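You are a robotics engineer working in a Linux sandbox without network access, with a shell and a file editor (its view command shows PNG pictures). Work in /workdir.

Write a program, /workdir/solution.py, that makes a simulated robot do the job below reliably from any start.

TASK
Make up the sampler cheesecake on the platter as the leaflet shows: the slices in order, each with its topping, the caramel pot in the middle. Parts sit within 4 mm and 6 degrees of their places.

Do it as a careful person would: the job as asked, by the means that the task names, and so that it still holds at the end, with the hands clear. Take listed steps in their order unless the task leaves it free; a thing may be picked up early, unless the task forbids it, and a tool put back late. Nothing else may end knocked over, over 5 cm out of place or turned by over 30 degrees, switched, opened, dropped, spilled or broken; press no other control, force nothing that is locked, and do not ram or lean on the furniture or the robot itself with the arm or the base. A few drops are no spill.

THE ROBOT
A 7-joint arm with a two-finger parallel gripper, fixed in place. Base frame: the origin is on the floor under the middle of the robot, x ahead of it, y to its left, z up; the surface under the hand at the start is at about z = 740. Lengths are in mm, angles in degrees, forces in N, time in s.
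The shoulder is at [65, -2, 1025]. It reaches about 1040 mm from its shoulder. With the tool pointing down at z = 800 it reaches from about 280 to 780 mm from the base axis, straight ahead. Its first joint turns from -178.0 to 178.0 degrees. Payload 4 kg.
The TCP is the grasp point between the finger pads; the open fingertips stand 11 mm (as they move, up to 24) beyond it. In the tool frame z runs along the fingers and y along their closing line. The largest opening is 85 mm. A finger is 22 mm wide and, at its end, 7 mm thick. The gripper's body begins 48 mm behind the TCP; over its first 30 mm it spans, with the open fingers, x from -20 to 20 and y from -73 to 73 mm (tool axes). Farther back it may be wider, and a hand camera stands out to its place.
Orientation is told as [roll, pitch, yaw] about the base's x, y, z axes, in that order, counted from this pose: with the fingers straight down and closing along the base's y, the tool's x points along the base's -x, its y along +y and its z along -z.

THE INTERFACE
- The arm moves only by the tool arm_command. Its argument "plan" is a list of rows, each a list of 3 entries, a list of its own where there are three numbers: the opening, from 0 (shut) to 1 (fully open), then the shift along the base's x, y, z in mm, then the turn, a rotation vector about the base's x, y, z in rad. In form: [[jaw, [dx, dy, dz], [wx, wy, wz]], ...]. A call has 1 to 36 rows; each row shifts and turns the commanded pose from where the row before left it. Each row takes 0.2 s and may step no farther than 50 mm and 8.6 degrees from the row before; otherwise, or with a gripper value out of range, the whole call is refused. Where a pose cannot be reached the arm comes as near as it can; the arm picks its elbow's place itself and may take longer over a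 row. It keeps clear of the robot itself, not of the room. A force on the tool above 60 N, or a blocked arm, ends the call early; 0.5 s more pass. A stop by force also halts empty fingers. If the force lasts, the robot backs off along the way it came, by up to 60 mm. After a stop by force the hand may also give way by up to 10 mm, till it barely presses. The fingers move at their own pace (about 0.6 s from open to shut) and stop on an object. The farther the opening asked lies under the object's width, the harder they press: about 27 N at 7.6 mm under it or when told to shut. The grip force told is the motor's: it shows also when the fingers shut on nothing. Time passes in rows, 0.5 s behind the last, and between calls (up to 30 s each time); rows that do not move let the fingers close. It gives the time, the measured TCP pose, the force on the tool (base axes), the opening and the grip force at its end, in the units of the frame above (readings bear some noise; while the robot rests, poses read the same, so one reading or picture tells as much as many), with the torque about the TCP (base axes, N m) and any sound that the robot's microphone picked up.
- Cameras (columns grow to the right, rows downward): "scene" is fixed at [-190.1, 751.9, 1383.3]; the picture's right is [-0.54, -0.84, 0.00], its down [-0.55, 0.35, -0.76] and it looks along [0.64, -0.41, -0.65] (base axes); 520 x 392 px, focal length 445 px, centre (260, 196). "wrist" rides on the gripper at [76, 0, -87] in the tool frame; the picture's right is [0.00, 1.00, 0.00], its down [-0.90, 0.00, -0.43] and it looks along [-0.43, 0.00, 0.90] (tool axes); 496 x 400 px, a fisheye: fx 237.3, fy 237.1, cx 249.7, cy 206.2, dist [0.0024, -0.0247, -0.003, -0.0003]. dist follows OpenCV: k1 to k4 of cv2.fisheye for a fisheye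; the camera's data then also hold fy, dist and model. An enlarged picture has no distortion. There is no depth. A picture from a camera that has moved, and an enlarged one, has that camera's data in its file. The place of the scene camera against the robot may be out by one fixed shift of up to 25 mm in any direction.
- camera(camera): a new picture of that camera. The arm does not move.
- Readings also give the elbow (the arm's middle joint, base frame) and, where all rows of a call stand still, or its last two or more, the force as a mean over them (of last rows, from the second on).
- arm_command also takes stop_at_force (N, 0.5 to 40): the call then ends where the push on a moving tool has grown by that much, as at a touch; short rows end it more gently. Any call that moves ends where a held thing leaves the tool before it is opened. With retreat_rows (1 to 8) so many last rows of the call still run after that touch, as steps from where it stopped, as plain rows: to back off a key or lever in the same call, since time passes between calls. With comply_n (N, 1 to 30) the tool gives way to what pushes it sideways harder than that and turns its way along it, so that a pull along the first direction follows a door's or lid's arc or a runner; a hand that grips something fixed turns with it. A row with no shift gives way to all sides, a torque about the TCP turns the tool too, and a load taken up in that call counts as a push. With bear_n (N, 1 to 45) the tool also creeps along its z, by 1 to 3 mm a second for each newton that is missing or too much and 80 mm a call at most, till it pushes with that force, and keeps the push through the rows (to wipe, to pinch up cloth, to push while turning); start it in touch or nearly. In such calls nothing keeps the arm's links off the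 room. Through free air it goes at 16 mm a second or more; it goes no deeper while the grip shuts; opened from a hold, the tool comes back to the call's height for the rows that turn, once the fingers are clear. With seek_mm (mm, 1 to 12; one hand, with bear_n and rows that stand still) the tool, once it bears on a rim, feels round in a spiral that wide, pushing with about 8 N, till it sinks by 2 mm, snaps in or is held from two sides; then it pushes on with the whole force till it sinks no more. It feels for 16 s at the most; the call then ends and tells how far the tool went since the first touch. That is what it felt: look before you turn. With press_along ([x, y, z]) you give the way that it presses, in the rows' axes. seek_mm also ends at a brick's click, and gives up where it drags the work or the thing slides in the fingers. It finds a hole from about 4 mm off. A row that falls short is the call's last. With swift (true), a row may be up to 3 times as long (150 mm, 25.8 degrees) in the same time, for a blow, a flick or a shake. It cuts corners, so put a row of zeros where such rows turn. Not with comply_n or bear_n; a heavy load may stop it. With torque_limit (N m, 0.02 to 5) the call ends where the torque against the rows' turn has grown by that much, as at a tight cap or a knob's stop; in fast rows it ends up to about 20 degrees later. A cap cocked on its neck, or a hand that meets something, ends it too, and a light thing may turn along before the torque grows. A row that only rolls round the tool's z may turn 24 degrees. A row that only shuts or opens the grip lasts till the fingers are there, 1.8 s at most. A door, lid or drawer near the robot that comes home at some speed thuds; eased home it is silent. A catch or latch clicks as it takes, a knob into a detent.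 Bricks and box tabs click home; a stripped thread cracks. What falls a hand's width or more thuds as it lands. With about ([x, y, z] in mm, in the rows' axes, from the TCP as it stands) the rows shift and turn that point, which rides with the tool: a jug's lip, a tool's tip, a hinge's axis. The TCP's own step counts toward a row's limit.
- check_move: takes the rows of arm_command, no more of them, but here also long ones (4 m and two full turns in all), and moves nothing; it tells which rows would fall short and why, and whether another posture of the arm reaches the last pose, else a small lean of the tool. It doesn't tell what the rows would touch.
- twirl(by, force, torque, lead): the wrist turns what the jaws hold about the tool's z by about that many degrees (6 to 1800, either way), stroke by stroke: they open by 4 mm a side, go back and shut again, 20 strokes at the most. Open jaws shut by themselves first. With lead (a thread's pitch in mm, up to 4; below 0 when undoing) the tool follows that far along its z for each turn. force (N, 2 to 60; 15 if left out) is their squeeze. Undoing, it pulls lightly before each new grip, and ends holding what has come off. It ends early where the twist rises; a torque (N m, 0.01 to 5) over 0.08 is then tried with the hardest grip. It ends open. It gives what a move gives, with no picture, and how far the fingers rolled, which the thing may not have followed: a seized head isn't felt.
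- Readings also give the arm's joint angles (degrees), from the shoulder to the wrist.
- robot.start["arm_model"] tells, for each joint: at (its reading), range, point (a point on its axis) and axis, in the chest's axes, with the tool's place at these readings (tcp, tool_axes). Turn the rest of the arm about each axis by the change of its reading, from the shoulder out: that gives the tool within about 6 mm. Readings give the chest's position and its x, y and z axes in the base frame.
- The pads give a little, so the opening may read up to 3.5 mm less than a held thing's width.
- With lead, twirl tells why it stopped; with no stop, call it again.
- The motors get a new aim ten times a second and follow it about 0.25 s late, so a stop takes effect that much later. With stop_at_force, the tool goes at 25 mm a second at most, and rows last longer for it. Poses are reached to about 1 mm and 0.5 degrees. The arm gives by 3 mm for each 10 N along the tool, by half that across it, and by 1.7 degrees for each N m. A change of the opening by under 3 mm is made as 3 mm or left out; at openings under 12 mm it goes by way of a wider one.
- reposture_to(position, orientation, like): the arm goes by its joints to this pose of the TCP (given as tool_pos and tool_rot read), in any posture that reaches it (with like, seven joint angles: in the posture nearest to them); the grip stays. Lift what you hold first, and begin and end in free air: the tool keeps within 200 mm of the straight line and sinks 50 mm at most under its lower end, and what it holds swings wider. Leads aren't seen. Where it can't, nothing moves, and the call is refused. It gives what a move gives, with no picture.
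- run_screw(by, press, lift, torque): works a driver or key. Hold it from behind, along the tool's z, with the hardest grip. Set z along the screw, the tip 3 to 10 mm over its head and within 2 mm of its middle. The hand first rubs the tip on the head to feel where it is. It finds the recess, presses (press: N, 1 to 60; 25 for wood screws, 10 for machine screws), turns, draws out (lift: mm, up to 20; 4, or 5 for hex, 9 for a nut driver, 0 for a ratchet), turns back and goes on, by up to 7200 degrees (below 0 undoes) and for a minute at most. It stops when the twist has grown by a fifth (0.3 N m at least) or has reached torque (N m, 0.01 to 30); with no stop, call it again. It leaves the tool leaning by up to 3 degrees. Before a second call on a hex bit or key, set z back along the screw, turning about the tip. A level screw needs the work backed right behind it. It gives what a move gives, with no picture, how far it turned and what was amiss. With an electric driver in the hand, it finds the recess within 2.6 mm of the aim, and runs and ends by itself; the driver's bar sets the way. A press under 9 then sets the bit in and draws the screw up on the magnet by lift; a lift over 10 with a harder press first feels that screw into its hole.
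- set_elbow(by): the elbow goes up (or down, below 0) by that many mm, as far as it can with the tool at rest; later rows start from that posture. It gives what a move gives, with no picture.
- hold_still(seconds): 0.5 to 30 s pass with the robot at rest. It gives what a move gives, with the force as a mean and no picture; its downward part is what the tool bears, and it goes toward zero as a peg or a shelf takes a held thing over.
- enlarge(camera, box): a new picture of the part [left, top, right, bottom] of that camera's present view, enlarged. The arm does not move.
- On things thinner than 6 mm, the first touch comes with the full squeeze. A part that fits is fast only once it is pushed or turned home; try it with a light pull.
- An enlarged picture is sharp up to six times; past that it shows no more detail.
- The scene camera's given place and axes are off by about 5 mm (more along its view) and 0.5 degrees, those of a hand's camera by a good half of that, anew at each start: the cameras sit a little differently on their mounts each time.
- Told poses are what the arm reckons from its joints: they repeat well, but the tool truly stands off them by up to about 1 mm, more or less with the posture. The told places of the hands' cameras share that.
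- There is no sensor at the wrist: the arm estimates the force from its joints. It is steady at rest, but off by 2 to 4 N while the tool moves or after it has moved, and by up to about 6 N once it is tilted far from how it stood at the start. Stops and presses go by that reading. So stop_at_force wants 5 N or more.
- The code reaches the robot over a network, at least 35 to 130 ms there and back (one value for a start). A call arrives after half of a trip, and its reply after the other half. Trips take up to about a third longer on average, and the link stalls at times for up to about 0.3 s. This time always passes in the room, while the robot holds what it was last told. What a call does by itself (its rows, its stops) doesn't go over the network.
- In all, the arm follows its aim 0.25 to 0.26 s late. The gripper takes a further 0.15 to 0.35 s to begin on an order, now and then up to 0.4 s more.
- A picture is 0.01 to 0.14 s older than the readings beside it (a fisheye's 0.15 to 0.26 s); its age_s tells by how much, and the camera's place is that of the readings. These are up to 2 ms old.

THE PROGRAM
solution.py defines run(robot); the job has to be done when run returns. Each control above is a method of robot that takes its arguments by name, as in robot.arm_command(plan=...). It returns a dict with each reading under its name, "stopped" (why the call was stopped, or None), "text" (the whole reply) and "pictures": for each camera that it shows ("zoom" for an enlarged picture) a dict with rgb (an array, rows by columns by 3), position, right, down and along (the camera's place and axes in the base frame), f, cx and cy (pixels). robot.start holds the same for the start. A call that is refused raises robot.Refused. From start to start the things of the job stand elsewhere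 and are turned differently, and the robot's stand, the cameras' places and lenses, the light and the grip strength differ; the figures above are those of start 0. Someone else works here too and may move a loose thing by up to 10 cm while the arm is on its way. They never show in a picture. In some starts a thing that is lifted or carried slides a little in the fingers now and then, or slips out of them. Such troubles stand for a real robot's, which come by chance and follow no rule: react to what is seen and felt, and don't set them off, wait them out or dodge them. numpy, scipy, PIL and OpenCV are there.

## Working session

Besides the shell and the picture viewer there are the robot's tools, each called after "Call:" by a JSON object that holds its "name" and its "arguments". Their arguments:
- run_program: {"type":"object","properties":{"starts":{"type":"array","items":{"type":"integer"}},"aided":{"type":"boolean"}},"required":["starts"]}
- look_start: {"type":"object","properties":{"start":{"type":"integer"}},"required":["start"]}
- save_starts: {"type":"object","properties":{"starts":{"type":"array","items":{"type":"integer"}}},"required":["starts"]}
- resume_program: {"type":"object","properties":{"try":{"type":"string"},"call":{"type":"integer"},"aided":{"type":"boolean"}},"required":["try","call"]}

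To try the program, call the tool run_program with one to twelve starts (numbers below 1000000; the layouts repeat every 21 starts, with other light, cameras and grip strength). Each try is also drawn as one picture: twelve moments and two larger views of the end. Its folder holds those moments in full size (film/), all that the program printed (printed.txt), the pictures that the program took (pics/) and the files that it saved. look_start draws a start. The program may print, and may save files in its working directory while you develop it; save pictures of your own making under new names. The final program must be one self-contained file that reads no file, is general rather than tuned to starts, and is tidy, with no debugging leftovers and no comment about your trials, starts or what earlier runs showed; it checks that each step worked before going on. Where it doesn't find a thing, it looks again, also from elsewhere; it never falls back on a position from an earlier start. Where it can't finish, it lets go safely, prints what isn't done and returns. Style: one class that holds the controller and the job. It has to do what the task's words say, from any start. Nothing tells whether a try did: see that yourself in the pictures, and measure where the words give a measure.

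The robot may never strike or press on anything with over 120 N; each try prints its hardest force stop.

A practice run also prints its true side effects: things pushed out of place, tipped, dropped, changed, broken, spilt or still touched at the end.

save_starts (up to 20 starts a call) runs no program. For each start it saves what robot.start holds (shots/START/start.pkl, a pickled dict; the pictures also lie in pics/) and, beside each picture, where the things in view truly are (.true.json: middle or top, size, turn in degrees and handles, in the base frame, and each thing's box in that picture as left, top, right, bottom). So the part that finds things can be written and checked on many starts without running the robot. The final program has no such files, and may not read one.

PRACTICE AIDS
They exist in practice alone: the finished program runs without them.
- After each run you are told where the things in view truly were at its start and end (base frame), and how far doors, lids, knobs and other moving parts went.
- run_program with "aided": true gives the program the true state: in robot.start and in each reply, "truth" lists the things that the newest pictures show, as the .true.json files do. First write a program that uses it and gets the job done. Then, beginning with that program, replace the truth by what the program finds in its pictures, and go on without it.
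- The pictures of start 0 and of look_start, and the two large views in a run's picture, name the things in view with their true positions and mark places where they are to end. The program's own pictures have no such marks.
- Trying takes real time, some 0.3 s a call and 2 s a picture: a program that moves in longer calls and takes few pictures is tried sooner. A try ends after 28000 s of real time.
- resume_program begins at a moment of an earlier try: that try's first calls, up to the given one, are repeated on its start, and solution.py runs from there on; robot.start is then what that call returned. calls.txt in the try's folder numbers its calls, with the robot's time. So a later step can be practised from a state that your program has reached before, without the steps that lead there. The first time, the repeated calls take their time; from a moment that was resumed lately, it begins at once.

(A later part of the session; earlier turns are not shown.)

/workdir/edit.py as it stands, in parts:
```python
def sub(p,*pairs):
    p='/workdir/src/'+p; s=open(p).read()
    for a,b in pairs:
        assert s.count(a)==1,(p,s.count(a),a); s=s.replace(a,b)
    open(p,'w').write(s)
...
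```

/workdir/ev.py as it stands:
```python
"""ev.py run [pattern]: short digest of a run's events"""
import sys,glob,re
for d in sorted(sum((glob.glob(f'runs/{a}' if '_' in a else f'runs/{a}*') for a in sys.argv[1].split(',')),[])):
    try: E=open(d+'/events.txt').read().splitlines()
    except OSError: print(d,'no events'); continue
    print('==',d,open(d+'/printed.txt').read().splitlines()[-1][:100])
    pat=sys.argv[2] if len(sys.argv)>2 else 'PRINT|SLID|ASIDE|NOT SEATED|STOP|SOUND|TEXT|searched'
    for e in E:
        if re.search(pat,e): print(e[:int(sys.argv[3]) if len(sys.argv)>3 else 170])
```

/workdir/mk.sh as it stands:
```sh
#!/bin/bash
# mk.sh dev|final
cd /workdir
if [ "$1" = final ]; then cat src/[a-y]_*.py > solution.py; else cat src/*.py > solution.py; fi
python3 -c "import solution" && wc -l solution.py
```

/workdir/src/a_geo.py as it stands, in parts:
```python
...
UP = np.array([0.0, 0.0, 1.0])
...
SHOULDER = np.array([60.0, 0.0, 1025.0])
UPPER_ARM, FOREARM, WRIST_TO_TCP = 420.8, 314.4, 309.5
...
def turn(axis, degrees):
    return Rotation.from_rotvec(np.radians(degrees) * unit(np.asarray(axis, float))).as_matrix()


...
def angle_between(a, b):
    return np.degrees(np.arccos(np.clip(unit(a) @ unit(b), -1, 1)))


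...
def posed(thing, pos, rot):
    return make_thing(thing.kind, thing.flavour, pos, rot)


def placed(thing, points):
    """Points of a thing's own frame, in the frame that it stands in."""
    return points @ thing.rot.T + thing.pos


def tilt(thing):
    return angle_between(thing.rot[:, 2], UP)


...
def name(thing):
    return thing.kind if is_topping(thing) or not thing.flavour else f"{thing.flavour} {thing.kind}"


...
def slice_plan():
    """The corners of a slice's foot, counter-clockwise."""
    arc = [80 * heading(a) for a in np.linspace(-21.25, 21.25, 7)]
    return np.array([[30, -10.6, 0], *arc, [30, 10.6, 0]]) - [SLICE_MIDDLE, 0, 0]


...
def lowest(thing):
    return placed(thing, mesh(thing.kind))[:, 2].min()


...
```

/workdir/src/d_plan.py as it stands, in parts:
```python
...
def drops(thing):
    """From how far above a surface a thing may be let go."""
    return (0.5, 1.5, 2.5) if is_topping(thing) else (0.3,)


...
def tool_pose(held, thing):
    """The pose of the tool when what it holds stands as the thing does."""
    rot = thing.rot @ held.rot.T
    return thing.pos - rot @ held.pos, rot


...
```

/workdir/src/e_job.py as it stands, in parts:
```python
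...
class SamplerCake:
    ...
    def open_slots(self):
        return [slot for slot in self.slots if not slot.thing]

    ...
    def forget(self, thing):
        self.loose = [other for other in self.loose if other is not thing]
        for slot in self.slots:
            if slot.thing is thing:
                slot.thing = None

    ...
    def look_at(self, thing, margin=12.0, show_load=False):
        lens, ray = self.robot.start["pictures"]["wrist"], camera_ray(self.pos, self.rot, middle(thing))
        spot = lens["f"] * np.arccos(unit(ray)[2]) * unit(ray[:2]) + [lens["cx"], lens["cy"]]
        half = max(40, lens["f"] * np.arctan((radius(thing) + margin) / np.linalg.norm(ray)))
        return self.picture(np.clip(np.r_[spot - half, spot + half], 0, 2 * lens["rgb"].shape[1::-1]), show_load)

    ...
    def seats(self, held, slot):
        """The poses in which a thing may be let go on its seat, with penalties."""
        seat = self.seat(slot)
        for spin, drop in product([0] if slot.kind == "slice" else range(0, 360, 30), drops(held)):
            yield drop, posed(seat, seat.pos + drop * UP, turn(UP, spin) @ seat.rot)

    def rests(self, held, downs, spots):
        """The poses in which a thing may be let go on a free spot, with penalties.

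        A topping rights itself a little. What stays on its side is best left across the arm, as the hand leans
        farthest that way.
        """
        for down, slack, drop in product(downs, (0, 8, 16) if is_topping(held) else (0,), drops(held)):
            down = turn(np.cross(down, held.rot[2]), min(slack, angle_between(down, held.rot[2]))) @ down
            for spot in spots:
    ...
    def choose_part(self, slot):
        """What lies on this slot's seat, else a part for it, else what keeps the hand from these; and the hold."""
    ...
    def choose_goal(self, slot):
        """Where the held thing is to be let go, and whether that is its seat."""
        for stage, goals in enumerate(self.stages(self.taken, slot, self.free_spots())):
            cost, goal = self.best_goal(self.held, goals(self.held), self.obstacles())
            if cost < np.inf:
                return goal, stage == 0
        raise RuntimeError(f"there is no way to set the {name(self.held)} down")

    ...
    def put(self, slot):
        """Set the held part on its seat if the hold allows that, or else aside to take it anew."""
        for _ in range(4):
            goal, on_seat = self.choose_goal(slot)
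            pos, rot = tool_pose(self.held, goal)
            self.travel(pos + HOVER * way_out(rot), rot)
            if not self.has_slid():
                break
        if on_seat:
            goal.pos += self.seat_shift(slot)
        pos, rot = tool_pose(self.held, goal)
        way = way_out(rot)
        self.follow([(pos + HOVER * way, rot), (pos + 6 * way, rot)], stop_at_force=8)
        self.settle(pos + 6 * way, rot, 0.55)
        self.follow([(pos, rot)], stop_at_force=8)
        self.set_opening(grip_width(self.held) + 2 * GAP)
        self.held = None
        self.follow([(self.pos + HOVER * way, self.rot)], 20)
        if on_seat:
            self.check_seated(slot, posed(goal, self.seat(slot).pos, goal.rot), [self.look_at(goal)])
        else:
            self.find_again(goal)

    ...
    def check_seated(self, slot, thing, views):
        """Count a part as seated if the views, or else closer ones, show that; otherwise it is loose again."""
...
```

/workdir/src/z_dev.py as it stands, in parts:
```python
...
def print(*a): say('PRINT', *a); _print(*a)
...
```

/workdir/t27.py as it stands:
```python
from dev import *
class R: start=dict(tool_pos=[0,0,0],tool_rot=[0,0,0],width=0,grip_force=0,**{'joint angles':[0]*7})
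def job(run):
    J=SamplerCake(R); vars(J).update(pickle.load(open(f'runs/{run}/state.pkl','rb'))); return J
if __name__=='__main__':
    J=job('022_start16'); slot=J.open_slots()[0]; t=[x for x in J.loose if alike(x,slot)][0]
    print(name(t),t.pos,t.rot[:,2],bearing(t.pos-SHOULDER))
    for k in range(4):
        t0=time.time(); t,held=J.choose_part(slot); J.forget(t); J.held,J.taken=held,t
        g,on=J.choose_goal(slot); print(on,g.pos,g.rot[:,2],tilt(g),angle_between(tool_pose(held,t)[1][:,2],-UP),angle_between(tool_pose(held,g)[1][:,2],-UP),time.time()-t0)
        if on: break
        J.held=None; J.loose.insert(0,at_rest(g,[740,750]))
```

```bash
cd /workdir && cat edit.py && python3 - <<'E'
from edit import *
sub('src/e_job.py','''        """The poses in which a thing may be let go on its seat, with penalties."""
        seat = self.seat(slot)
        for spin, drop in product([0] if slot.kind == "slice" else range(0, 360, 30), drops(held)):
            yield drop, posed(seat, seat.pos + drop * UP, turn(UP, spin) @ seat.rot)
''','''        """The poses in which a thing may be let go on its seat, with penalties.

        Where the hand has to lean to reach the seat, a slice comes down with its narrow end first.
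        """
        seat = self.seat(slot)
        if slot.kind == "slice":
            pivot = placed(seat, slice_plan()[0] * [1, 0, 0])
            turns = [(2 * pitch, turn(seat.rot[:, 1], -pitch)) for pitch in (0, 3, 5, 7, 10, 14)]
        else:
            pivot, turns = seat.pos, [(0, turn(UP, spin)) for spin in range(0, 360, 30)]
        for (penalty, rot), drop in product(turns, drops(held)):
            yield penalty + drop, posed(seat, pivot + rot @ (seat.pos - pivot) + drop * UP, rot @ seat.rot)
''')
sub('src/e_job.py','''self.check_seated(slot, posed(goal, self.seat(slot).pos, goal.rot), [self.look_at(goal)])''','''self.check_seated(slot, self.seat(slot), [self.look_at(goal)])''')
E
cat > t48.py <<'E'
from t27 import *
J=job('024_start5')
for slot in J.open_slots()[:5]:
    t0=time.time()
    t,held=J.choose_part(slot); J.forget(t); J.held,J.taken=held,t
    g,on=J.choose_goal(slot); pos,rot=tool_pose(held,g)
    print(name(slot),on,'tilt',tilt(g),'lean',angle_between(rot[:,2],-UP),'low',lowest(g),'span',np.linalg.norm(pos-WRIST_TO_TCP*rot[:,2]-SHOULDER),time.time()-t0)
    J.held=None; slot.thing=J.seat(slot)
for slot in J.open_slots():
    t0=time.time()
    t,held=J.choose_part(slot); J.forget(t); J.held,J.taken=held,t
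    g,on=J.choose_goal(slot); pos,rot=tool_pose(held,g)
    print(name(slot),on,'tilt',tilt(g),'lean',angle_between(rot[:,2],-UP),'low',lowest(g),'span',np.linalg.norm(pos-WRIST_TO_TCP*rot[:,2]-SHOULDER),time.time()-t0)
    J.held=None; slot.thing=J.seat(slot)
E
python3 t48.py
```

```text
def sub(p,*pairs):
    p='/workdir/src/'+p; s=open(p).read()
    for a,b in pairs:
        assert s.count(a)==1,(p,s.count(a),a); s=s.replace(a,b)
    open(p,'w').write(s)
def between(p,a,b,new):
    p='/workdir/src/'+p; s=open(p).read(); assert s.count(a)==1,(a,s.count(a)); i=s.index(a); j=s.index(b,i+1) if b else len(s)
    open(p,'w').write(s[:i]+new+s[j:])
chocolate slice False tilt 0.0 lean 0.0 low 740.3000000000001 span 499.1664786655032 2.1001296043395996
chocolate slice True tilt 0.0 lean 0.0 low 752.3 span 638.1271711143685 1.0765070915222168
blackberry slice True tilt 0.0 lean 5.9999999999999645 low 752.3 span 712.4620752482489 0.9897701740264893
blackberry slice True tilt 0.0 lean 0.0 low 752.3 span 653.9450747706754 1.5955588817596436
caramel pot True tilt 0.0 lean 17.999999999999986 low 752.3 span 604.6704576920368 1.7270054817199707
truffle True tilt 0.0 lean 11.999999999999988 low 790.3 span 688.7023187373134 2.295793056488037
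truffle True tilt 0.0 lean 0.0 low 789.3 span 637.8128334934298 4.792212724685669
strawberry True tilt 0.0 lean 5.9999999999999645 low 790.3 span 665.3361025543763 2.1923248767852783
strawberry True tilt 0.0 lean 24.000000000000004 low 790.3 span 577.9842887350453 1.482527732849121
blackberry True tilt 0.0 lean 5.9999999999999645 low 790.3 span 707.5091873066718 3.5846314430236816
blackberry True tilt 0.0 lean 0.0 low 789.3 span 655.0580687574658 3.311493396759033
meringue True tilt 0.0 lean 5.9999999999999645 low 790.3 span 705.5436086482994 1.8716747760772705
meringue True tilt 0.0 lean 0.0 low 789.3 span 658.0928271064125 4.466370105743408Traceback (most recent call last):
  File "<stdin>", line 2, in <module>
  File "/workdir/edit.py", line 2, in sub
    p='/workdir/src/'+p; s=open(p).read()
                           ~~~~^^^
FileNotFoundError: [Errno 2] No such file or directory: '/workdir/src/src/e_job.py'
```

```bash
cd /workdir && python3 - <<'E'
from edit import *
sub('e_job.py',('''        """The poses in which a thing may be let go on its seat, with penalties."""
        seat = self.seat(slot)
        for spin, drop in product([0] if slot.kind == "slice" else range(0, 360, 30), drops(held)):
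            yield drop, posed(seat, seat.pos + drop * UP, turn(UP, spin) @ seat.rot)
''','''        """The poses in which a thing may be let go on its seat, with penalties.

        Where the hand has to lean to reach the seat, a slice comes down with its narrow end first.
        """
        seat = self.seat(slot)
        if slot.kind == "slice":
            pivot = placed(seat, slice_plan()[0] * [1, 0, 0])
            turns = [(2 * pitch, turn(seat.rot[:, 1], -pitch)) for pitch in (0, 3, 5, 7, 10, 14)]
        else:
            pivot, turns = seat.pos, [(0, turn(UP, spin)) for spin in range(0, 360, 30)]
        for (penalty, rot), drop in product(turns, drops(held)):
            yield penalty + drop, posed(seat, pivot + rot @ (seat.pos - pivot) + drop * UP, rot @ seat.rot)
'''),('''self.check_seated(slot, posed(goal, self.seat(slot).pos, goal.rot), [self.look_at(goal)])''','''self.check_seated(slot, self.seat(slot), [self.look_at(goal)])'''))
E
python3 t48.py | head -4; sed -n 1,200p src/b_vis.py
```

```text
chocolate slice True tilt 4.999999999999919 lean 4.999999999999919 low 752.3 span 717.6879604021357 1.2466342449188232
chocolate slice True tilt 0.0 lean 0.0 low 752.3 span 638.1271711143685 1.2552931308746338
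blackberry slice True tilt 0.0 lean 5.9999999999999645 low 752.3 span 712.4620752482489 0.9838368892669678
blackberry slice True tilt 0.0 lean 0.0 low 752.3 span 653.9450747706754 1.3334355354309082

# ---------------------------------------------------------------- pictures

def make_view(picture, eye, white):
    """A picture as log colours relative to white, with its camera and a mask of the pixels that can be used."""
    log = np.log(cv2.GaussianBlur(picture["rgb"].astype(np.float32), (0, 0), 0.9) + 4) - np.float32(white)
    centre = np.array([picture["cx"], picture["cy"]]) - 0.5
    rows, columns = np.indices(log.shape[:2])
    clear = np.hypot(columns - centre[0], rows - centre[1]) < 1.6 * picture["f"]
    return SimpleNamespace(log=log, colours=colour_masks(cv2.GaussianBlur(log, (0, 0), 1)), clear=np.uint8(clear),
                           f=picture["f"], centre=centre, eye=np.array(eye, float),
                           axes=np.array([picture["right"], picture["down"], picture["along"]], float))


def changed(record, **values):
    return SimpleNamespace(**{**vars(record), **values})


def mounted(view, mount):
    """The view with its camera corrected by the shift and turn of its mount."""
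    return changed(view, eye=view.eye + mount[:3] @ view.axes,
                   axes=Rotation.from_rotvec(mount[3:]).as_matrix().T @ view.axes)


def project(view, points):
    local = (points - view.eye) @ view.axes.T
    return local[..., :2] / np.maximum(local[..., 2:], 1.0) * view.f + view.centre


def sample(view, points, image=None):
    """The picture's values where these points (an array of rows and columns of them) show."""
    at = np.clip(project(view, points), -9, 9999).astype(np.float32)
    if image is None:
        return cv2.remap(view.log, at, None, cv2.INTER_LINEAR, borderMode=cv2.BORDER_REPLICATE)
    return cv2.remap(image, at, None, cv2.INTER_NEAREST)


def blank_out(view, points, margin=1.0):
    """Mark the convex body round these points as hiding what lies behind it."""
    depth = (points - view.eye) @ view.axes[2]
    if depth.min() > 5:
        hull = cv2.convexHull(np.clip(project(view, points), -9999, 9999).round().astype(np.int32))
        cv2.fillConvexPoly(view.clear, hull, 0)
        cv2.polylines(view.clear, [hull], True, 0, int(min(2 * margin * view.f / depth.mean(), 99)) + 1)


def hidden_by(view, others, target):
    """The view without what the other things may hide of the target: their parts in front of it or above it."""
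    view = changed(view, clear=view.clear.copy())
    centre, top = middle(target), placed(target, mesh(target.kind))[:, 2].max()
    for other in others:
        points = placed(other, mesh(other.kind))
        in_front = (level_distance(points, view.eye) < level_distance(centre, view.eye)) & (points[:, 2] > centre[2])
        points = points[in_front | (points[:, 2] > top + 3)]
        if len(points) > 2:
            blank_out(view, points)
    return view


# ---------------------------------------------------------------- fitting shapes to edges

def slice_edges(eye):
    """Points and tangents of the edges of a slice that show from eye, in the slice's frame."""
    plan = slice_plan()
    ahead = np.roll(plan, -1, 0)
    along = unit(ahead - plan)
    facing = np.sum(np.cross(along, UP) * unit(eye - plan - 17 * UP), axis=1)
    above = eye[2] > SLICE_HEIGHT
    parts = []
    for a, b, tangent, front in zip(plan, ahead, along, facing):
        count = int(np.linalg.norm(b - a) / 3)
        line = a + (np.arange(count)[:, None] + 0.5) / count * (b - a)
        for z, shows in ((SLICE_HEIGHT, above or front > 0), (CRUST_HEIGHT, front > 0.3),
                         (0, front > 0.1 or not above)):
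            if shows:
                parts.append((line + z * UP, np.tile(tangent, (count, 1))))
    for corner in plan[facing * np.roll(facing, 1) < 0]:
        if abs(unit(eye - corner)[2]) < 0.95:
            parts.append((corner + np.linspace(4, 31, 8)[:, None] * UP, np.tile(UP, (8, 1))))
    points, tangents = map(np.vstack, zip(*parts))
    if not above:
        return points, tangents
    ray = unit(eye - points)
    at_ring = points + ray * ((RING_HEIGHT - points[:, 2]) / ray[:, 2])[:, None]
    shows = level_distance(at_ring, RING_SEAT) > RING_RADIUS + RING_TUBE + 1
    spokes = circle(1, 0, 24)
    ring, tangent = RING_SEAT * [1, 1, 0] + RING_HEIGHT * UP + RING_RADIUS * spokes, np.cross(UP, spokes)
    tube = RING_TUBE * unit(np.cross(tangent, eye - ring))
    return np.vstack([points[shows], ring + tube, ring - tube]), np.vstack([tangents[shows], tangent, tangent])


def silhouette(kind, eye, count=48):
    """Points and tangents along the outline of a convex thing as seen from eye, in the thing's frame."""
    points = mesh(kind)
    look = unit(points.mean(0) - eye)
    across = unit(np.cross(look, [0.6, 0.8, 0.01]))
    local = (points - eye) @ np.array([across, np.cross(look, across), look]).T
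    flat = (local[:, :2] / local[:, 2:] * 1000).astype(np.float32)
    order = cv2.convexHull(flat, returnPoints=False)[:, 0]
    order = np.r_[order, order[0]]
    run = np.r_[0, np.cumsum(np.linalg.norm(np.diff(flat[order], axis=0), axis=1))]
    at = np.linspace(0, run[-1], 2 * count, endpoint=False)
    loop = np.stack([np.interp(at, run, c) for c in points[order].T], axis=1)
    return loop[::2], unit(loop[1::2] - np.roll(loop[1::2], 1, 0))


def edges(thing, eye):
    """Points on the edges of a thing that show from eye, and the directions across these edges."""
    local_eye = (eye - thing.pos) @ thing.rot
    if thing.kind == "slice":
        points, tangents = slice_edges(local_eye)
    elif thing.kind == "platter":
        points = np.vstack([circle(r, RIM_HEIGHT, 72) for r in (PLATTER_RADIUS, RIM_RADIUS)])
        tangents = unit(np.cross(UP, points))
    else:
        points, tangents = silhouette(thing.kind, local_eye)
        if thing.kind == "pot" and local_eye[2] > 60:
            height, outer = PROFILES["pot"][-1]
            filling = circle(outer - POT_WALL, CARAMEL_HEIGHT, 48)
            filling = filling[filling[:, :2] @ local_eye[:2] < 0]
            rim = np.vstack([circle(outer, height, 48), circle(outer - POT_WALL, height, 48), filling])
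            points, tangents = np.vstack([points, rim]), np.vstack([tangents, unit(np.cross(UP, rim))])
    return placed(thing, points), unit(np.cross(tangents, points - local_eye)) @ thing.rot.T


def find_edges(view, thing, reach):
    """Search across the thing's edges. Gives the points, normals, offsets to the edges found, and their strength."""
    points, normals = edges(thing, view.eye)
    keep = sample(view, points[None], view.clear)[0] > 0
    points, normals = points[keep], normals[keep]
    if not len(points):
        return points, normals, np.zeros(0), np.zeros(0)
    pixel = np.linalg.norm(points.mean(0) - view.eye) / view.f
    step = max(0.7 * pixel, reach / 12, 0.15)
    count = max(int(round(reach / step)), 2)
    offsets = np.arange(-count - 1, count + 2) * step
    lines = points[:, None] + offsets[:, None] * normals[:, None]
    aside = max(pixel, 0.4) * unit(np.cross(normals, points - view.eye))[:, None]
    colours = sum(sample(view, lines + k * aside) for k in (-1, 0, 1)) / 3
    change = colours[:, 2:] - colours[:, :-2]
    strength = np.linalg.norm(change - 0.6 * change.mean(2, keepdims=True), axis=2)
    offsets = offsets[1:-1]
    best = np.argmax(strength * np.exp(-0.5 * (offsets / reach) ** 2), axis=1)
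    rows, inner = np.arange(len(points)), np.clip(best, 1, len(offsets) - 2)
    before, peak, after = (strength[rows, inner + k] for k in (-1, 0, 1))
    between = np.clip(0.5 * (before - after) / np.minimum(before - 2 * peak + after, -1e-6), -1, 1)
    return points, normals, offsets[inner] + step * between, peak / (peak + 0.04)


def edge_equations(view, thing, reach):
    """Weighted equations for a small shift and turn of the thing about its origin that meets the edges found."""
    points, normals, offsets, strength = find_edges(view, thing, reach)
    pixel = np.linalg.norm(thing.pos - view.eye) / view.f
    weights = np.sqrt(strength / (1 + (offsets / (0.5 * reach)) ** 2)) / max(pixel, 0.3)
    return np.c_[normals, np.cross(points - thing.pos, normals)] * weights[:, None], offsets * weights


def fit(thing, views, reaches, free=(0, 1, 2, 3, 4, 5)):
    """Move a thing onto its edges in the views. Free lists what may change: shifts along and turns about x, y, z.

    The arm's errors leave several views a little out of line, so the thing gets a small shift of its own in each.
    """
    free, own = list(free), np.zeros((len(views), 2))
    for reach in reaches:
        rows, offsets = zip(*(edge_equations(view, posed(thing, thing.pos + [*shift, 0], thing.rot), reach)
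                              for view, shift in zip(views, own)))
        rows = np.c_[np.vstack(rows)[:, free], block_diag(*(row[:, :2] for row in rows))]
        stiffness = 4 * reach ** 3 if len(views) > 1 else 1e9
        damping = np.diag(np.r_[np.array([1, 1, 1, 150, 150, 150])[free], np.full(own.size, stiffness)])
        pull = np.r_[np.zeros(len(free)), stiffness * own.ravel()]
        change, step = np.linalg.solve(rows.T @ rows + damping, rows.T @ np.concatenate(offsets) - pull), np.zeros(6)
        step[free], own = change[:len(free)], own + change[len(free):].reshape(-1, 2)
        thing = posed(thing, thing.pos + step[:3], Rotation.from_rotvec(step[3:]).as_matrix() @ thing.rot)
    return thing


def agreement(thing, views):
    """The share of a thing's edges that the views bear out: near 0.7 or more where it truly is."""
    scores, roughness = [], ROUGHNESS.get(thing.kind, 0.6)
    for view in views:
        seen = fit(thing, [view], (2, 1.5, 1), (0, 1)) if len(views) > 1 else thing
        slack = max(roughness, np.linalg.norm(thing.pos - view.eye) / view.f)
        _, _, offsets, strength = find_edges(view, seen, 3 * slack)
        scores.append(strength * np.exp(-0.5 * (offsets / slack) ** 2))
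    scores = np.concatenate(scores)
    return scores.sum() / max(len(scores), 15)
```

```bash
cd /workdir && cat src/c_map.py
```

```text
# ---------------------------------------------------------------- finding things

CELL = 2.0
OVERVIEW, SURVEY = (110, 50, 390, 330), (100, 30, 400, 330)  # parts of the hand camera's picture
SURVEY_SHIFTS = (0, 60, -60, 30, -30)    # sideways, so that each new look at the table is from elsewhere
CALIBRATION_VIEWS = (                   # the hand's twist and lean, and the ray from its camera to the platter
    (180, 20, (0, 0, 330)), (180, 0, (-130, -40, 230)), (180, 0, (130, -40, 230)), (90, 0, (0, 0, 240)),
    (30, 0, (0, 0, 240)), (180, 0, (0, 0, 240)), (180, 12, (130, -70, 230)), (180, 12, (-130, -70, 230)),
    (270, 0, (0, 0, 240)), (330, 0, (0, 0, 240)))
WOOD_TO_WHITE = np.array([-0.41, -0.62, -0.88])
LEAFLET_SLANT = 0.3                     # the least that the leaflet's stand leans back for each mm of height


def colour_masks(log):
    """Which pixels look like what. Mostly tints count, so that shadows and exposure matter little."""
    red, blue = log[..., 0] - log[..., 1], log[..., 2] - log[..., 1]
    hue, depth = np.degrees(np.arctan2(blue, red)), np.hypot(red, blue)
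    masks = {"wood": (abs(red - 0.24) < 0.11) & (abs(blue + 0.32) < 0.14) & (abs(red + blue + 0.07) < 0.085),
             "board": (abs(red + 0.1) < 0.075) & (abs(blue - 0.07) < 0.08),
             "white": (abs(red - 0.04) < 0.075) & (abs(blue + 0.065) < 0.1),
             "cream": (abs(red - 0.075) < 0.075) & (abs(blue + 0.14) < 0.085),
             "strawberry": (hue < 18) & ((hue > -19) & (depth > 0.28) | (hue > -40) & (depth > 0.85)),
             "lemon": (abs(hue + 80) < 12) & (depth > 0.35),
             "chocolate": (abs(hue + 33) < 14) & (abs(depth - 0.5) < 0.3) & (log[..., 1] < -1),
             "blackberry": (abs(hue - 48) < 26) & (depth > 0.2),
             "caramel": (abs(hue + 61) < 7) & (depth > 0.85) | (red < -0.22) & (blue > 0.12)}
    return {name: mask.astype(np.uint8) for name, mask in masks.items()}


def colour_name(thing):
    return "cream" if thing.kind == "meringue" else thing.flavour


def level_grid(centre, half, cell=CELL):
    x, y = np.meshgrid(*(np.arange(c - half, c + half, cell) for c in centre[:2]))
    return np.stack([x, y, np.zeros_like(x)], axis=-1)


def disc(size):
    return cv2.getStructuringElement(cv2.MORPH_ELLIPSE, (2 * int(size / CELL) + 1,) * 2)


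def disc_mean(image, size):
    return cv2.filter2D(image.astype(np.float32), -1, disc(size) / np.float32(disc(size).sum()))


def peaks(score, least, apart):
    """Cells of the highest scores, best first, no two of them nearer than apart."""
    score = score.copy()
    while score.max() > least:
        row, column = np.unravel_index(score.argmax(), score.shape)
        yield row, column
        cv2.circle(score, (int(column), int(row)), int(apart / CELL), 0, -1)


def find_platter(view, around):
    """Where the view best shows a rim of the platter's size that is lighter than its surroundings all round."""
    grid = level_grid(around, 750, 4.0) + (TABLE_Z + RIM_HEIGHT) * UP
    light = sample(view, grid).min(axis=2)
    seen = sample(view, grid, view.clear).astype(bool)
    votes = np.zeros(light.shape)
    for spoke in circle(1, 0, 48):
        inner, outer = (np.round(-spoke[1::-1] * r / 4).astype(int) for r in (89, 104))
        contrast = np.roll(light, inner, (0, 1)) - np.roll(light, outer, (0, 1))
        votes += np.clip(contrast, -0.1, 0.25) * np.roll(seen, inner, (0, 1)) * np.roll(seen, outer, (0, 1))
    guess = make_thing("platter", None, grid[np.unravel_index(votes.argmax(), votes.shape)] - RIM_HEIGHT * UP)
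    return fit(guess, [view], (6, 4, 3, 2), (0, 1))


def calibrate(views, platter):
    """The platter's place and the camera's mount that best suit where the platter appears in views from all round."""
    rows, offsets = [], []
    for view in views:
        seen = fit(find_platter(view, platter.pos), [view], (3, 2, 1.5, 1, 1), (0, 1, 2)).pos
        ray = unit(seen - view.eye)
        weight = 2 * np.eye(3) - 1.4 * np.outer(ray, ray)
        rows.append(weight @ np.c_[np.eye(3)[:, :2], -view.axes.T, -np.cross(view.axes, seen - view.eye).T])
        offsets.append(weight @ (seen - platter.pos))
    rows, prior = np.vstack(rows), np.diag([0.01] * 2 + [1 / 3 ** 2] * 3 + [1 / 0.006 ** 2] * 3)
    change = np.linalg.solve(rows.T @ rows + prior, rows.T @ np.concatenate(offsets))
    return posed(platter, platter.pos + [*change[:2], 0], platter.rot), change[2:]


def rib_bearing(platter, views):
    """The bearing of one of the ribs of the empty platter: the darkest of the spokes, taken eight at a time."""
    angles = np.arange(0, 360, 0.5)
    spokes = circle(1, 0, len(angles))[:, None] * np.linspace(42, 76, 18)[:, None] + platter.pos + FLOOR_HEIGHT * UP
    darkness = 0
    for view in views:
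        light = sample(view, spokes).mean(axis=2)
        dip = ndimage.median_filter(light, (25, 1), mode="wrap") - light
        darkness = darkness + (np.clip(dip, 0, 0.3) * sample(view, spokes, view.clear)).mean(axis=1)
    darkness = ndimage.gaussian_filter1d(darkness.reshape(8, -1).sum(axis=0), 3, mode="wrap")
    return angles[darkness.argmax()]


def cake_spin(platter, slices, views):
    """By how much the slices on the platter stand turned about its centre: first by colour, then by their edges."""
    def spun(thing, spin):
        return posed(thing, platter.pos + turn(UP, spin) @ (thing.pos - platter.pos), turn(UP, spin) @ thing.rot)

    def share(thing):
        return vote(views, placed(thing, 0.9 * slice_plan() + SLICE_HEIGHT * UP)[None], thing.flavour).mean()

    spin = ndimage.gaussian_filter1d([sum(share(spun(t, s)) for t in slices) for s in range(-90, 90)], 2).argmax() - 90
    slices, rests = [spun(thing, spin) for thing in slices], []
    for thing in slices:
        others = [other for other in slices if other is not thing]
        found = fit(thing, [hidden_by(view, others, thing) for view in views], (3, 2, 1.5, 1), (0, 1, 5))
        rests.append(wrap(bearing(found.pos - platter.pos) - bearing(thing.pos - platter.pos)))
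    return spin + np.median(rests)


def vote(views, grid, name):
    """The share of the views that see this colour at each point of the grid. Glare lies straight under a camera."""
    seen, count = 1e-3, 0
    for view in views:
        weight = sample(view, grid, view.clear) * np.where(level_distance(grid, view.eye) < 70, 0.2, 1.0)
        seen, count = seen + weight, count + weight * sample(view, grid, view.colours[name])
    return count / seen


def patches(mask, least_area):
    """The outlines of the large patches of a mask, the largest first."""
    mask = cv2.morphologyEx(mask.astype(np.uint8), cv2.MORPH_OPEN, disc(5))
    outlines = cv2.findContours(mask, cv2.RETR_EXTERNAL, cv2.CHAIN_APPROX_NONE)[0]
    return sorted((o for o in outlines if cv2.contourArea(o) * CELL ** 2 > least_area), key=cv2.contourArea)[::-1]


def filled(shape, outline):
    return cv2.fillPoly(np.zeros(shape, np.uint8), [np.round(outline).astype(np.int32)], 1) > 0


def longest_line(points, ways):
    """Of the lines across any of these directions, the one with the most points on it: its direction and offset."""
    best = (0,)
    for way in ways:
        along = np.sort(points @ way)
        counts = np.searchsorted(along, along + 2 * CELL) - np.arange(len(along))
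        if counts.max() > best[0]:
            best = counts.max(), way, along[counts.argmax()] + CELL
    return best[1:]


def map_table(views, platter):
    """The table as a grid: its heights, the room free of leaflet and cloth, what stands up from it, and the wall."""
    grid = level_grid(platter.pos, 700) + TABLE_Z * UP
    shape = grid.shape[:2]
    off_platter = level_distance(grid, platter.pos) > PLATTER_RADIUS + 8
    height, clutter = np.full(shape, TABLE_Z), [np.zeros((0, 3))]
    for outline in patches((vote(views, grid + BOARD_HEIGHT * UP, "board") > 0.4) & off_platter, 20000):
        board = filled(shape, cv2.boxPoints(cv2.minAreaRect(outline)))
        height[board] += BOARD_HEIGHT
        clutter.append(grid[board & ~ndimage.binary_erosion(board)] + BOARD_HEIGHT * UP)

    wood = vote(views, grid, "wood") > 0.3
    outline = np.vstack(patches(wood | (height > TABLE_Z), 20000))[:, 0]
    border = grid[outline[:, 1], outline[:, 0]]
    facing = bearing(platter.pos - SHOULDER)
    back, front = longest_line(border, [heading(facing + a) for a in np.arange(-50, 50, 0.25)])
    right = np.cross(back, UP)
    top = (grid @ back > front) & (level_distance(grid, SHOULDER) < 1000)
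    for side in (-right, right):
        edge = longest_line(border[(border - platter.pos) @ side > 2 * PLATTER_RADIUS], [side])[1]
        top &= grid @ side < edge

    blocked = ~top | (sum(sample(view, grid, view.clear) for view in views) == 0)
    for outline in patches((vote(views, grid, "white") > 0.5) & ~wood & top & off_platter, 8000):
        blocked |= filled(shape, cv2.convexHull(outline)) & ~wood
        foot = grid[outline[::5, 0, 1], outline[::5, 0, 0]]
        clutter += [foot + z * (UP + LEAFLET_SLANT * back) for z in range(0, 300, 15)]
    rooms = ndimage.label(~blocked)[0]
    free = rooms == np.bincount(rooms[~blocked]).argmax()
    return SimpleNamespace(grid=grid, height=height, room=CELL * ndimage.distance_transform_edt(free),
                           clutter=np.vstack(clutter), right=right, wall=edge)


def cells(table, points):
    at = np.clip(np.round((points - table.grid[0, 0])[..., :2] / CELL).astype(int), 0, len(table.grid) - 1)
    return at[..., 1], at[..., 0]


def candidates(views, table, kinds, height, size):
    """Things of these kinds and flavours where the views see patches of their colours; the clearest first."""
    found = []
    for kind, flavour in kinds:
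        share = vote(views, table.grid + height * UP, colour_name(make_thing(kind, flavour, UP)))
        score = (disc_mean(share, size) - disc_mean(share, 2.5 * size)) * (table.room > 5)
        for cell in peaks(score, 0.25 if kind in TOPPINGS.values() else 0.12, 2.2 * size):
            found.append((score[cell], make_thing(kind, flavour, [*table.grid[cell][:2], table.height[cell]])))
    return [thing for _, thing in sorted(found, key=lambda pair: -pair[0])]


def showing(thing, views):
    """The views that show most of a thing."""
    return [view for view in views if sample(view, placed(thing, mesh(thing.kind))[None], view.clear).mean() > 0.5]


def best_fit(guesses, views, reaches, free=range(6), score=agreement):
    return max((fit(guess, views, reaches, free) for guess in guesses), key=lambda thing: score(thing, views))


def turned(thing, rot):
    """The thing with another rotation, but the same middle."""
    other = posed(thing, thing.pos, rot)
    return posed(thing, thing.pos + middle(thing) - middle(other), rot)


def find_level_pose(guess, views):
    """Fit a thing of which only the place is roughly known, taking it to stand upright."""
    if guess.kind == "slice":
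        spun = [turned(guess, turn(UP, a)) for a in range(0, 360, 30)]
        return best_fit(spun, views, (10, 10, 8, 6, 4, 3, 2), (0, 1, 2, 5))
    reach = 4 if is_topping(guess) else 8
    shifted = [posed(guess, guess.pos + shift, np.eye(3)) for shift in np.vstack([np.zeros(3), circle(reach, 0, 6)])]
    return fit(best_fit(shifted, views, (reach, 0.8 * reach, 3, 2), (0, 1)), views, (3, 2, 1.5), (0, 1, 2))


def spins(thing):
    """A slice turned in steps about its cream ring, which looks the same from all sides."""
    for angle in range(0, 360, 20):
        rot = thing.rot @ turn(UP, angle)
        yield posed(thing, placed(thing, RING_SEAT) - rot @ RING_SEAT, rot)


def find_large_pose(guess, views):
    """Fit a slice or the pot: level or leaning on an edge first, then a slice that lies on another face."""
    level, reaches = find_level_pose(guess, views), (7, 6, 5, 4, 3, 2, 1.5)
    leans = [np.eye(3)] + [turn(heading(a), 17) for a in range(0, 360, 60)]
    found = best_fit([turned(level, lean @ level.rot) for lean in leans], views, reaches)
    if guess.kind == "slice" and agreement(found, views) < 0.65:
        found = best_fit(spins(found), views, reaches[2:])
    if guess.kind == "slice" and agreement(found, views) < 0.55:
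        faces = [swing(down, -UP) for down in (heading(112.5), heading(-112.5), heading(0), heading(180))]
        rests = [turn(UP, a) @ face for a in range(0, 360, 30) for face in faces + [turn(heading(0), 180)]]
        found = best_fit([found] + [turned(guess, rest) for rest in rests], views, (10, 8, *reaches))
    return found


def gap_to(levels, thing):
    """From a thing's lowest point up or down to the nearest of these heights."""
    return min(levels - lowest(thing), key=abs)


def find_topping_pose(guess, views, levels):
    """Fit a topping in whichever way it stands or lies on a surface at one of these heights."""
    def score(thing, _):
        return agreement(thing, views) - 0.02 * np.clip(abs(gap_to(levels, thing)) - 1, 0, 5) + 0.02 * (tilt(thing) < 12)

    rough = fit(guess, views, (8, 6, 5, 4, 3), (0, 1, 2))
    poses = [turned(rough, turn(heading(a), lean)) for lean, count in ((0, 1), (52, 8), (100, 12), (145, 6), (180, 1))
             for a in np.arange(count) * 360 / count]
    poses += [posed(thing, thing.pos + gap_to(levels - 2, thing) * UP + 2 * UP, thing.rot) for thing in poses]
    return best_fit(poses, views, (5, 4, 3, 2.5, 2, 1.5, 1.5), score=score)


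def colour_share(thing, views):
    """How much of the thing shows its colour, in the view that shows it best."""
    points = mesh(thing.kind)
    inside = placed(thing, points.mean(axis=0) + 0.6 * (points - points.mean(axis=0)))[None]
    return max(sample(view, inside, view.colours[colour_name(thing)] & view.clear).mean() for view in views)


def find_stray(wanted, centre, views):
    """Where a topping like the wanted one most likely lies on top of the cake."""
    spots = level_grid(centre, RIM_RADIUS, 8.0).reshape(-1, 3) + (centre[2] + FLOOR_HEIGHT + RING_SEAT[2]) * UP
    guesses = [make_thing(wanted.kind, wanted.flavour, spot) for spot in spots]
    guesses = [g for g in guesses if level_distance(g.pos, centre) < RIM_RADIUS and colour_share(g, views) > 0.3]
    return best_fit(guesses, views, (5, 4, 3, 2), (0, 1, 2)) if guesses else None


def at_rest(thing, levels):
    """The thing as it must stand on a surface at one of these heights, if it is close to that."""
    axis, lean = thing.rot[:, 2], tilt(thing)
    if lean < (30 if is_topping(thing) else 3):
        thing = turned(thing, swing(axis, UP) @ thing.rot)
    elif thing.kind != "slice":
        thing = turned(thing, turn(UP, bearing(axis)) @ turn(heading(90), lean))
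    gap = gap_to(levels, thing)
    return posed(thing, thing.pos + gap * UP, thing.rot) if abs(gap) < 3.5 else thing


def find_held_pose(held, view):
    """How a thing appears to sit between the pads, along which it may have slid or turned; all in the tool frame."""
    free, angles = ((2,), (0,)) if is_topping(held) else ((0, 2, 4), (0, -12, 12))
    guesses = [turned(posed(held, held.pos + slide * UP, held.rot), turn(heading(90), angle) @ held.rot)
               for slide, angle in product((0, 5, 10), angles)]
    slid = best_fit(guesses, [view], (4, 3, 2, 1.5, 1, 0.7, 0.7), free)
    same = fit(held, [view], (2, 1.5, 1, 0.7, 0.7), free)
    return slid if agreement(slid, [view]) > agreement(same, [view]) + 0.05 else same


def differ(a, b, distance, angle):
    """Whether two poses of a thing are farther apart than this; a round thing's spin doesn't count."""
    axes = (0, 2) if a.kind == "slice" else (2,)
    return np.linalg.norm(middle(a) - middle(b)) > distance \
        or any(angle_between(a.rot[:, k], b.rot[:, k]) > angle for k in axes)
```

```bash
cd /workdir && for s in 37 22 24 2 6 8 9; do echo "-- $s"; awk '/made up/{f=1} f' runs/024_start$s/events.txt | grep inspect | sed 's/^\[[^]]*\] inspect //' | sed 's/\[[^]]*\] tilt/tilt/' | cut -c1-75 | awk '{printf "%s | ", $0} NR%2==0{print ""}'; done; python3 t40.py | tail -22 | cut -c1-200
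```

```text
-- 37
truffle tilt 0 z 787.8 0.58 d=[-0.3 -0.3 -0.6] tilt 0/0  | truffle tilt 0 z 787.8 0.70 d=[-0.6 -0.5 -0.6] tilt 0/0  | 
strawberry tilt 0 z 787.8 0.70 d=[-0.4 -0.7  0.3] tilt 0/0  | strawberry tilt 0 z 787.8 0.67 d=[-0.9 -0.6  0.3] tilt 0/0  | 
blackberry tilt 102 z 787.8 0.69 d=[-1.9 -1.3 -1. ] tilt 102/0  | blackberry tilt 0 z 787.8 0.69 d=[  -0.7 -119.3    0.3] tilt 0/0  | 
meringue tilt 0 z 787.8 0.66 d=[-0.4 -1.1 -0.2] tilt 0/0  | meringue tilt 0 z 787.8 0.66 d=[-0.2 -1.6 -0.2] tilt 0/0  | 
-- 22
truffle tilt 96 z 787.8 0.61 d=[ 0.2 -1.2 -0.7] tilt 96/0  | truffle tilt 0 z 787.8 0.65 d=[-0.2  0.7 -0.6] tilt 0/0  | 
strawberry tilt 0 z 787.8 0.73 d=[-0.5  0.2  0.3] tilt 0/0  | strawberry tilt 0 z 787.8 0.70 d=[-0.2  0.3  0.3] tilt 0/0  | 
blackberry tilt 0 z 787.8 0.75 d=[0.3 0.8 0.3] tilt 0/0  | blackberry tilt 0 z 787.8 0.72 d=[-1.   0.1  0.3] tilt 0/0  | 
meringue tilt 0 z 787.8 0.70 d=[-0.6  0.5 -0.2] tilt 0/0  | meringue tilt 0 z 787.8 0.69 d=[-0.5  0.1 -0.2] tilt 0/0  | 
-- 24
truffle tilt 0 z 787.8 0.64 d=[ 1.  -0.7 -0.6] tilt 0/0  | truffle tilt 0 z 787.8 0.59 d=[ 0.6 -0.2 -0.6] tilt 0/0  | 
strawberry tilt 0 z 787.8 0.69 d=[ 0.7 -0.7  0.3] tilt 0/0  | strawberry tilt 0 z 787.8 0.70 d=[0.3 0.4 0.3] tilt 0/0  | 
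blackberry tilt 0 z 787.8 0.72 d=[ 0.1 -0.5  0.3] tilt 0/0  | blackberry tilt 0 z 787.8 0.77 d=[-85.2 -83.9   0.3] tilt 0/0  | 
meringue tilt 0 z 787.8 0.64 d=[ 1.   0.4 -0.2] tilt 0/0  | meringue tilt 0 z 787.8 0.70 d=[ 0.1  0.1 -0.2] tilt 0/0  | 
-- 2
truffle tilt 0 z 787.8 0.65 d=[ 0.2  0.  -0.6] tilt 0/0  | truffle tilt 0 z 787.8 0.56 d=[-0.1 -0.3 -0.6] tilt 0/0  | 
strawberry tilt 0 z 787.8 0.65 d=[-0.2 -0.3  0.3] tilt 0/0  | strawberry tilt 0 z 787.8 0.63 d=[0.  0.5 0.3] tilt 0/0  | 
blackberry tilt 0 z 787.8 0.77 d=[  4.3 120.8   0.3] tilt 0/0  | blackberry tilt 0 z 787.8 0.70 d=[-0.7 -0.4  0.3] tilt 0/0  | 
meringue tilt 0 z 787.8 0.66 d=[ 0.1  0.1 -0.2] tilt 0/0  | meringue tilt 0 z 787.8 0.67 d=[-0.  -0.6 -0.2] tilt 0/0  | 
-- 6
truffle tilt 0 z 787.8 0.60 d=[ 0.7  0.  -0.6] tilt 0/0  | truffle tilt 0 z 787.8 0.60 d=[ 0.2  0.  -0.6] tilt 0/0  | 
strawberry tilt 0 z 787.8 0.69 d=[ 0.7 -0.6  0.3] tilt 0/0  | strawberry tilt 0 z 787.8 0.65 d=[ 0.3 -0.   0.3] tilt 0/0  | 
blackberry tilt 0 z 787.8 0.69 d=[ 0.7 -0.1  0.3] tilt 0/0  | blackberry tilt 0 z 787.8 0.70 d=[  10.1 -118.6    0.3] tilt 0/0  | 
meringue tilt 0 z 787.8 0.64 d=[ 1.   0.2 -0.2] tilt 0/0  | meringue tilt 0 z 787.8 0.66 d=[ 1.   0.2 -0.2] tilt 0/0  | 
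-- 8
truffle tilt 0 z 787.8 0.65 d=[ 0.5  0.  -0.6] tilt 0/0  | truffle tilt 0 z 787.8 0.69 d=[ 0.4  0.  -0.6] tilt 0/0  | 
strawberry tilt 0 z 787.8 0.71 d=[-0.2  0.8  0.3] tilt 0/0  | strawberry tilt 0 z 787.8 0.71 d=[0.3 0.2 0.3] tilt 0/0  | 
blackberry tilt 0 z 787.8 0.67 d=[0.9 0.4 0.3] tilt 0/0  | blackberry tilt 0 z 787.8 0.73 d=[  22.2 -118.6    0.3] tilt 0/0  | 
meringue tilt 0 z 787.8 0.69 d=[ 0.7  1.1 -0.2] tilt 0/0  | meringue tilt 0 z 787.8 0.67 d=[ 0.3  0.3 -0.2] tilt 0/0  | 
-- 9
truffle tilt 0 z 787.8 0.60 d=[-0.2  0.  -0.6] tilt 0/0  | truffle tilt 0 z 787.8 0.58 d=[-0.4  0.  -0.6] tilt 0/0  | 
strawberry tilt 0 z 787.8 0.68 d=[-0.7  0.3  0.3] tilt 0/0  | strawberry tilt 0 z 787.8 0.60 d=[-0.2 -0.1  0.3] tilt 0/0  | 
blackberry tilt 0 z 787.8 0.71 d=[ -1.8 118.9   0.3] tilt 0/0  | blackberry tilt 0 z 787.8 0.70 d=[-1.1  0.4  0.3] tilt 0/0  | 
meringue tilt 0 z 787.8 0.67 d=[-0.9 -0.  -0.2] tilt 0/0  | meringue tilt 0 z 787.8 0.66 d=[-1.2 -0.  -0.2] tilt 0/0  | 
('slice', 48.7) 73 F [1.9 3.  3.9] min 0.8 max [4.  4.  4.1] w [49.5 49.6 49.7]
('slice', 48.8) 23 F [1.4 2.7 3.8] min 0.5 max [3.6 3.9 7.5] w [49.5 49.6 49.7 49.9 50.  50.1]
('slice', 48.9) 5 F [2.3 2.7 2.9] min 1.7 max [2.6 3.  3.3] w [49.5]
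('slice', 49.3) 1 F [5.4 5.4 5.4] min 1.6 max [2.6] w [50.8]
('slice', 52.0) 2 F [1.9  2.45 3.  ] min 1.7 max [2.6 3.5] w [53.2]
('slice', 52.1) 1 F [2.4 2.4 2.4] min 2.3 max [2.8] w [53.3]
('slice', 52.2) 1 F [2.1 2.1 2.1] min 1.7 max [2.2] w [53.2]
('slice', 52.3) 2 F [2.3  2.55 2.8 ] min 1.4 max [2.1 3.4] w [53.  53.6]
('strawberry', 18.9) 1 F [3.5 3.5 3.5] min 2.9 max [3.5] w [20.8]
('strawberry', 19.2) 4 F [2.1 2.7 2.8] min 2.2 max [3.2 3.2 3.5] w [20.8]
('strawberry', 19.3) 2 F [2.1  2.35 2.6 ] min 2.0 max [2.8 3.1] w [20.8]
('strawberry', 19.5) 12 F [2.   2.25 2.6 ] min 1.5 max [2.7 2.7 2.7] w [20.7 20.8]
('strawberry', 19.6) 1 F [2.6 2.6 2.6] min 1.6 max [2.7] w [20.8]
('strawberry', 19.8) 11 F [2.9 3.5 4.4] min 1.6 max [4.1 4.2 4.3] w [20.7 20.8 20.9]
('strawberry', 19.9) 28 F [1.4 3.  4.4] min 0.8 max [4.1 4.1 4.6] w [20.7 20.8 20.9]
('strawberry', 20.0) 1 F [3. 3. 3.] min 2.9 max [3.3] w [20.7]
('truffle', 19.5) 6 F [2.2  2.65 3.6 ] min 1.7 max [2.9 3.4 4.2] w [20.7 20.8]
('truffle', 19.6) 5 F [2.1 2.8 3. ] min 1.4 max [3.2 3.3 3.3] w [20.8]
('truffle', 19.7) 1 F [2.4 2.4 2.4] min 1.9 max [2.5] w [20.9]
('truffle', 19.8) 7 F [2.5 3.2 4.5] min 1.9 max [3.8 4.4 4.4] w [20.7 20.8 20.9]
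('truffle', 19.9) 20 F [1.3  2.45 3.6 ] min 0.7 max [3.4 3.6 3.8] w [20.7 20.8 20.9]
('truffle', 20.0) 2 F [2.7 2.9 3.1] min 2.5 max [3.4 3.5] w [20.7]
```

```bash
cd /workdir && python3 ev.py 024_start37,024_start22,024_start24,024_start2,024_start6,024_start8,024_start9 'PRINT|SLID|RAISED|NOT SEATED|ASIDE' 130 | cut -c1-130 | head -90
```

```text
== runs/024_start2 seated 17 pictures 184 real 735s cpu 106s
[443 p160 t796] PRINT The cheesecake is made up.
== runs/024_start22 seated 17 pictures 197 real 829s cpu 111s
[167 p74 t311]    in hand SLID a=0.74 49.6 2.7 d=[-0.7 -0.6 -0.9] tilt 1/0 dyaw 0.2
[395 p139 t708]    goal ASIDE [375.5 564.1 753.6] tilt 16 polar [646.3 270.4] lean 56
[437 p150 t789]    goal ASIDE [370.  567.3 753.6] tilt 16 polar [646.8 267.3] lean 26
[507 p173 t916] PRINT The cheesecake is made up.
== runs/024_start24 seated 17 pictures 208 real 911s cpu 124s
[331 p123 t607]    goal ASIDE [ 591.6 -325.1  766.5] tilt 115 polar [623.1 271.3] lean 35
[356 p129 t654]    goal ASIDE [ 588.2 -330.9  753.7] tilt 16 polar [622.9  91. ] lean 56
[413 p145 t756]    goal ASIDE [608.8 130.5 752.5] tilt 0 polar [564.2 181.3] lean 1
[447 p156 t820]    goal ASIDE [ 588.3 -330.7  752.6] tilt 16 polar [622.9  90.5] lean 56
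[541 p184 t982] PRINT The cheesecake is made up.
== runs/024_start37 seated 17 pictures 203 real 853s cpu 129s
[229 p89 t408]    in hand SLID a=0.74 49.7 2.8 d=[-0.7 -2.4 -1.3] tilt 0/0 dyaw -0.0
[361 p129 t650]    goal ASIDE [ 69.4 500.3 753.6] tilt 106 polar [500.3 269.8] lean 3
[385 p135 t702]    goal ASIDE [ 52.7 500.3 744.7] tilt 16 polar [500.7 267.8] lean 32
[484 p166 t886]    goal ASIDE [235.3 430.1 753. ] tilt 16 polar [466.3 260.7] lean 44
[527 p179 t961] PRINT The cheesecake is made up.
== runs/024_start6 seated 17 pictures 203 real 862s cpu 113s
[182 p79 t346]    in hand SLID a=0.65 49.7 1.7 d=[-0.3 -0.7 -1.6] tilt 1/0 dyaw -0.7
[202 p84 t374]    goal ASIDE [408.7 313.9 740.3] tilt 0 polar [471.9 175. ] lean 6
[271 p105 t494]    goal ASIDE [632.7 189.9 750.3] tilt 0 polar [597.7 184.3] lean 12
[435 p151 t780]    goal ASIDE [392.  563.1 751.5] tilt 8 polar [653.8  91.5] lean 22
[528 p179 t939] PRINT The cheesecake is made up.
== runs/024_start8 seated 17 pictures 185 real 760s cpu 110s
[216 p89 t399]    in hand SLID a=0.71 49.5 2.8 d=[-0.1 -0.3 -1.5] tilt 0/0 dyaw -0.7
[451 p161 t810] PRINT The cheesecake is made up.
== runs/024_start9 seated 17 pictures 197 real 781s cpu 116s
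[231 p93 t426]    goal ASIDE [142.9 655.3 740.3] tilt 0 polar [654.1 157. ] lean 36
[233 p94 t430]    in hand SLID a=0.72 49.6 1.3 d=[-0.   0.3  0.9] tilt 2/0 dyaw 0.2
[233 p94 t430]    goal ASIDE [142.9 655.3 740.3] tilt 0 polar [654. 157.] lean 34
[410 p150 t739]    goal ASIDE [325.6 581.7 752.6] tilt 16 polar [638.3 266. ] lean 56
[488 p173 t881] PRINT The cheesecake is made up.
```

```bash
cd /workdir && ./mk.sh dev && cp -r src src_bak3
```

```text
1486 solution.py
```

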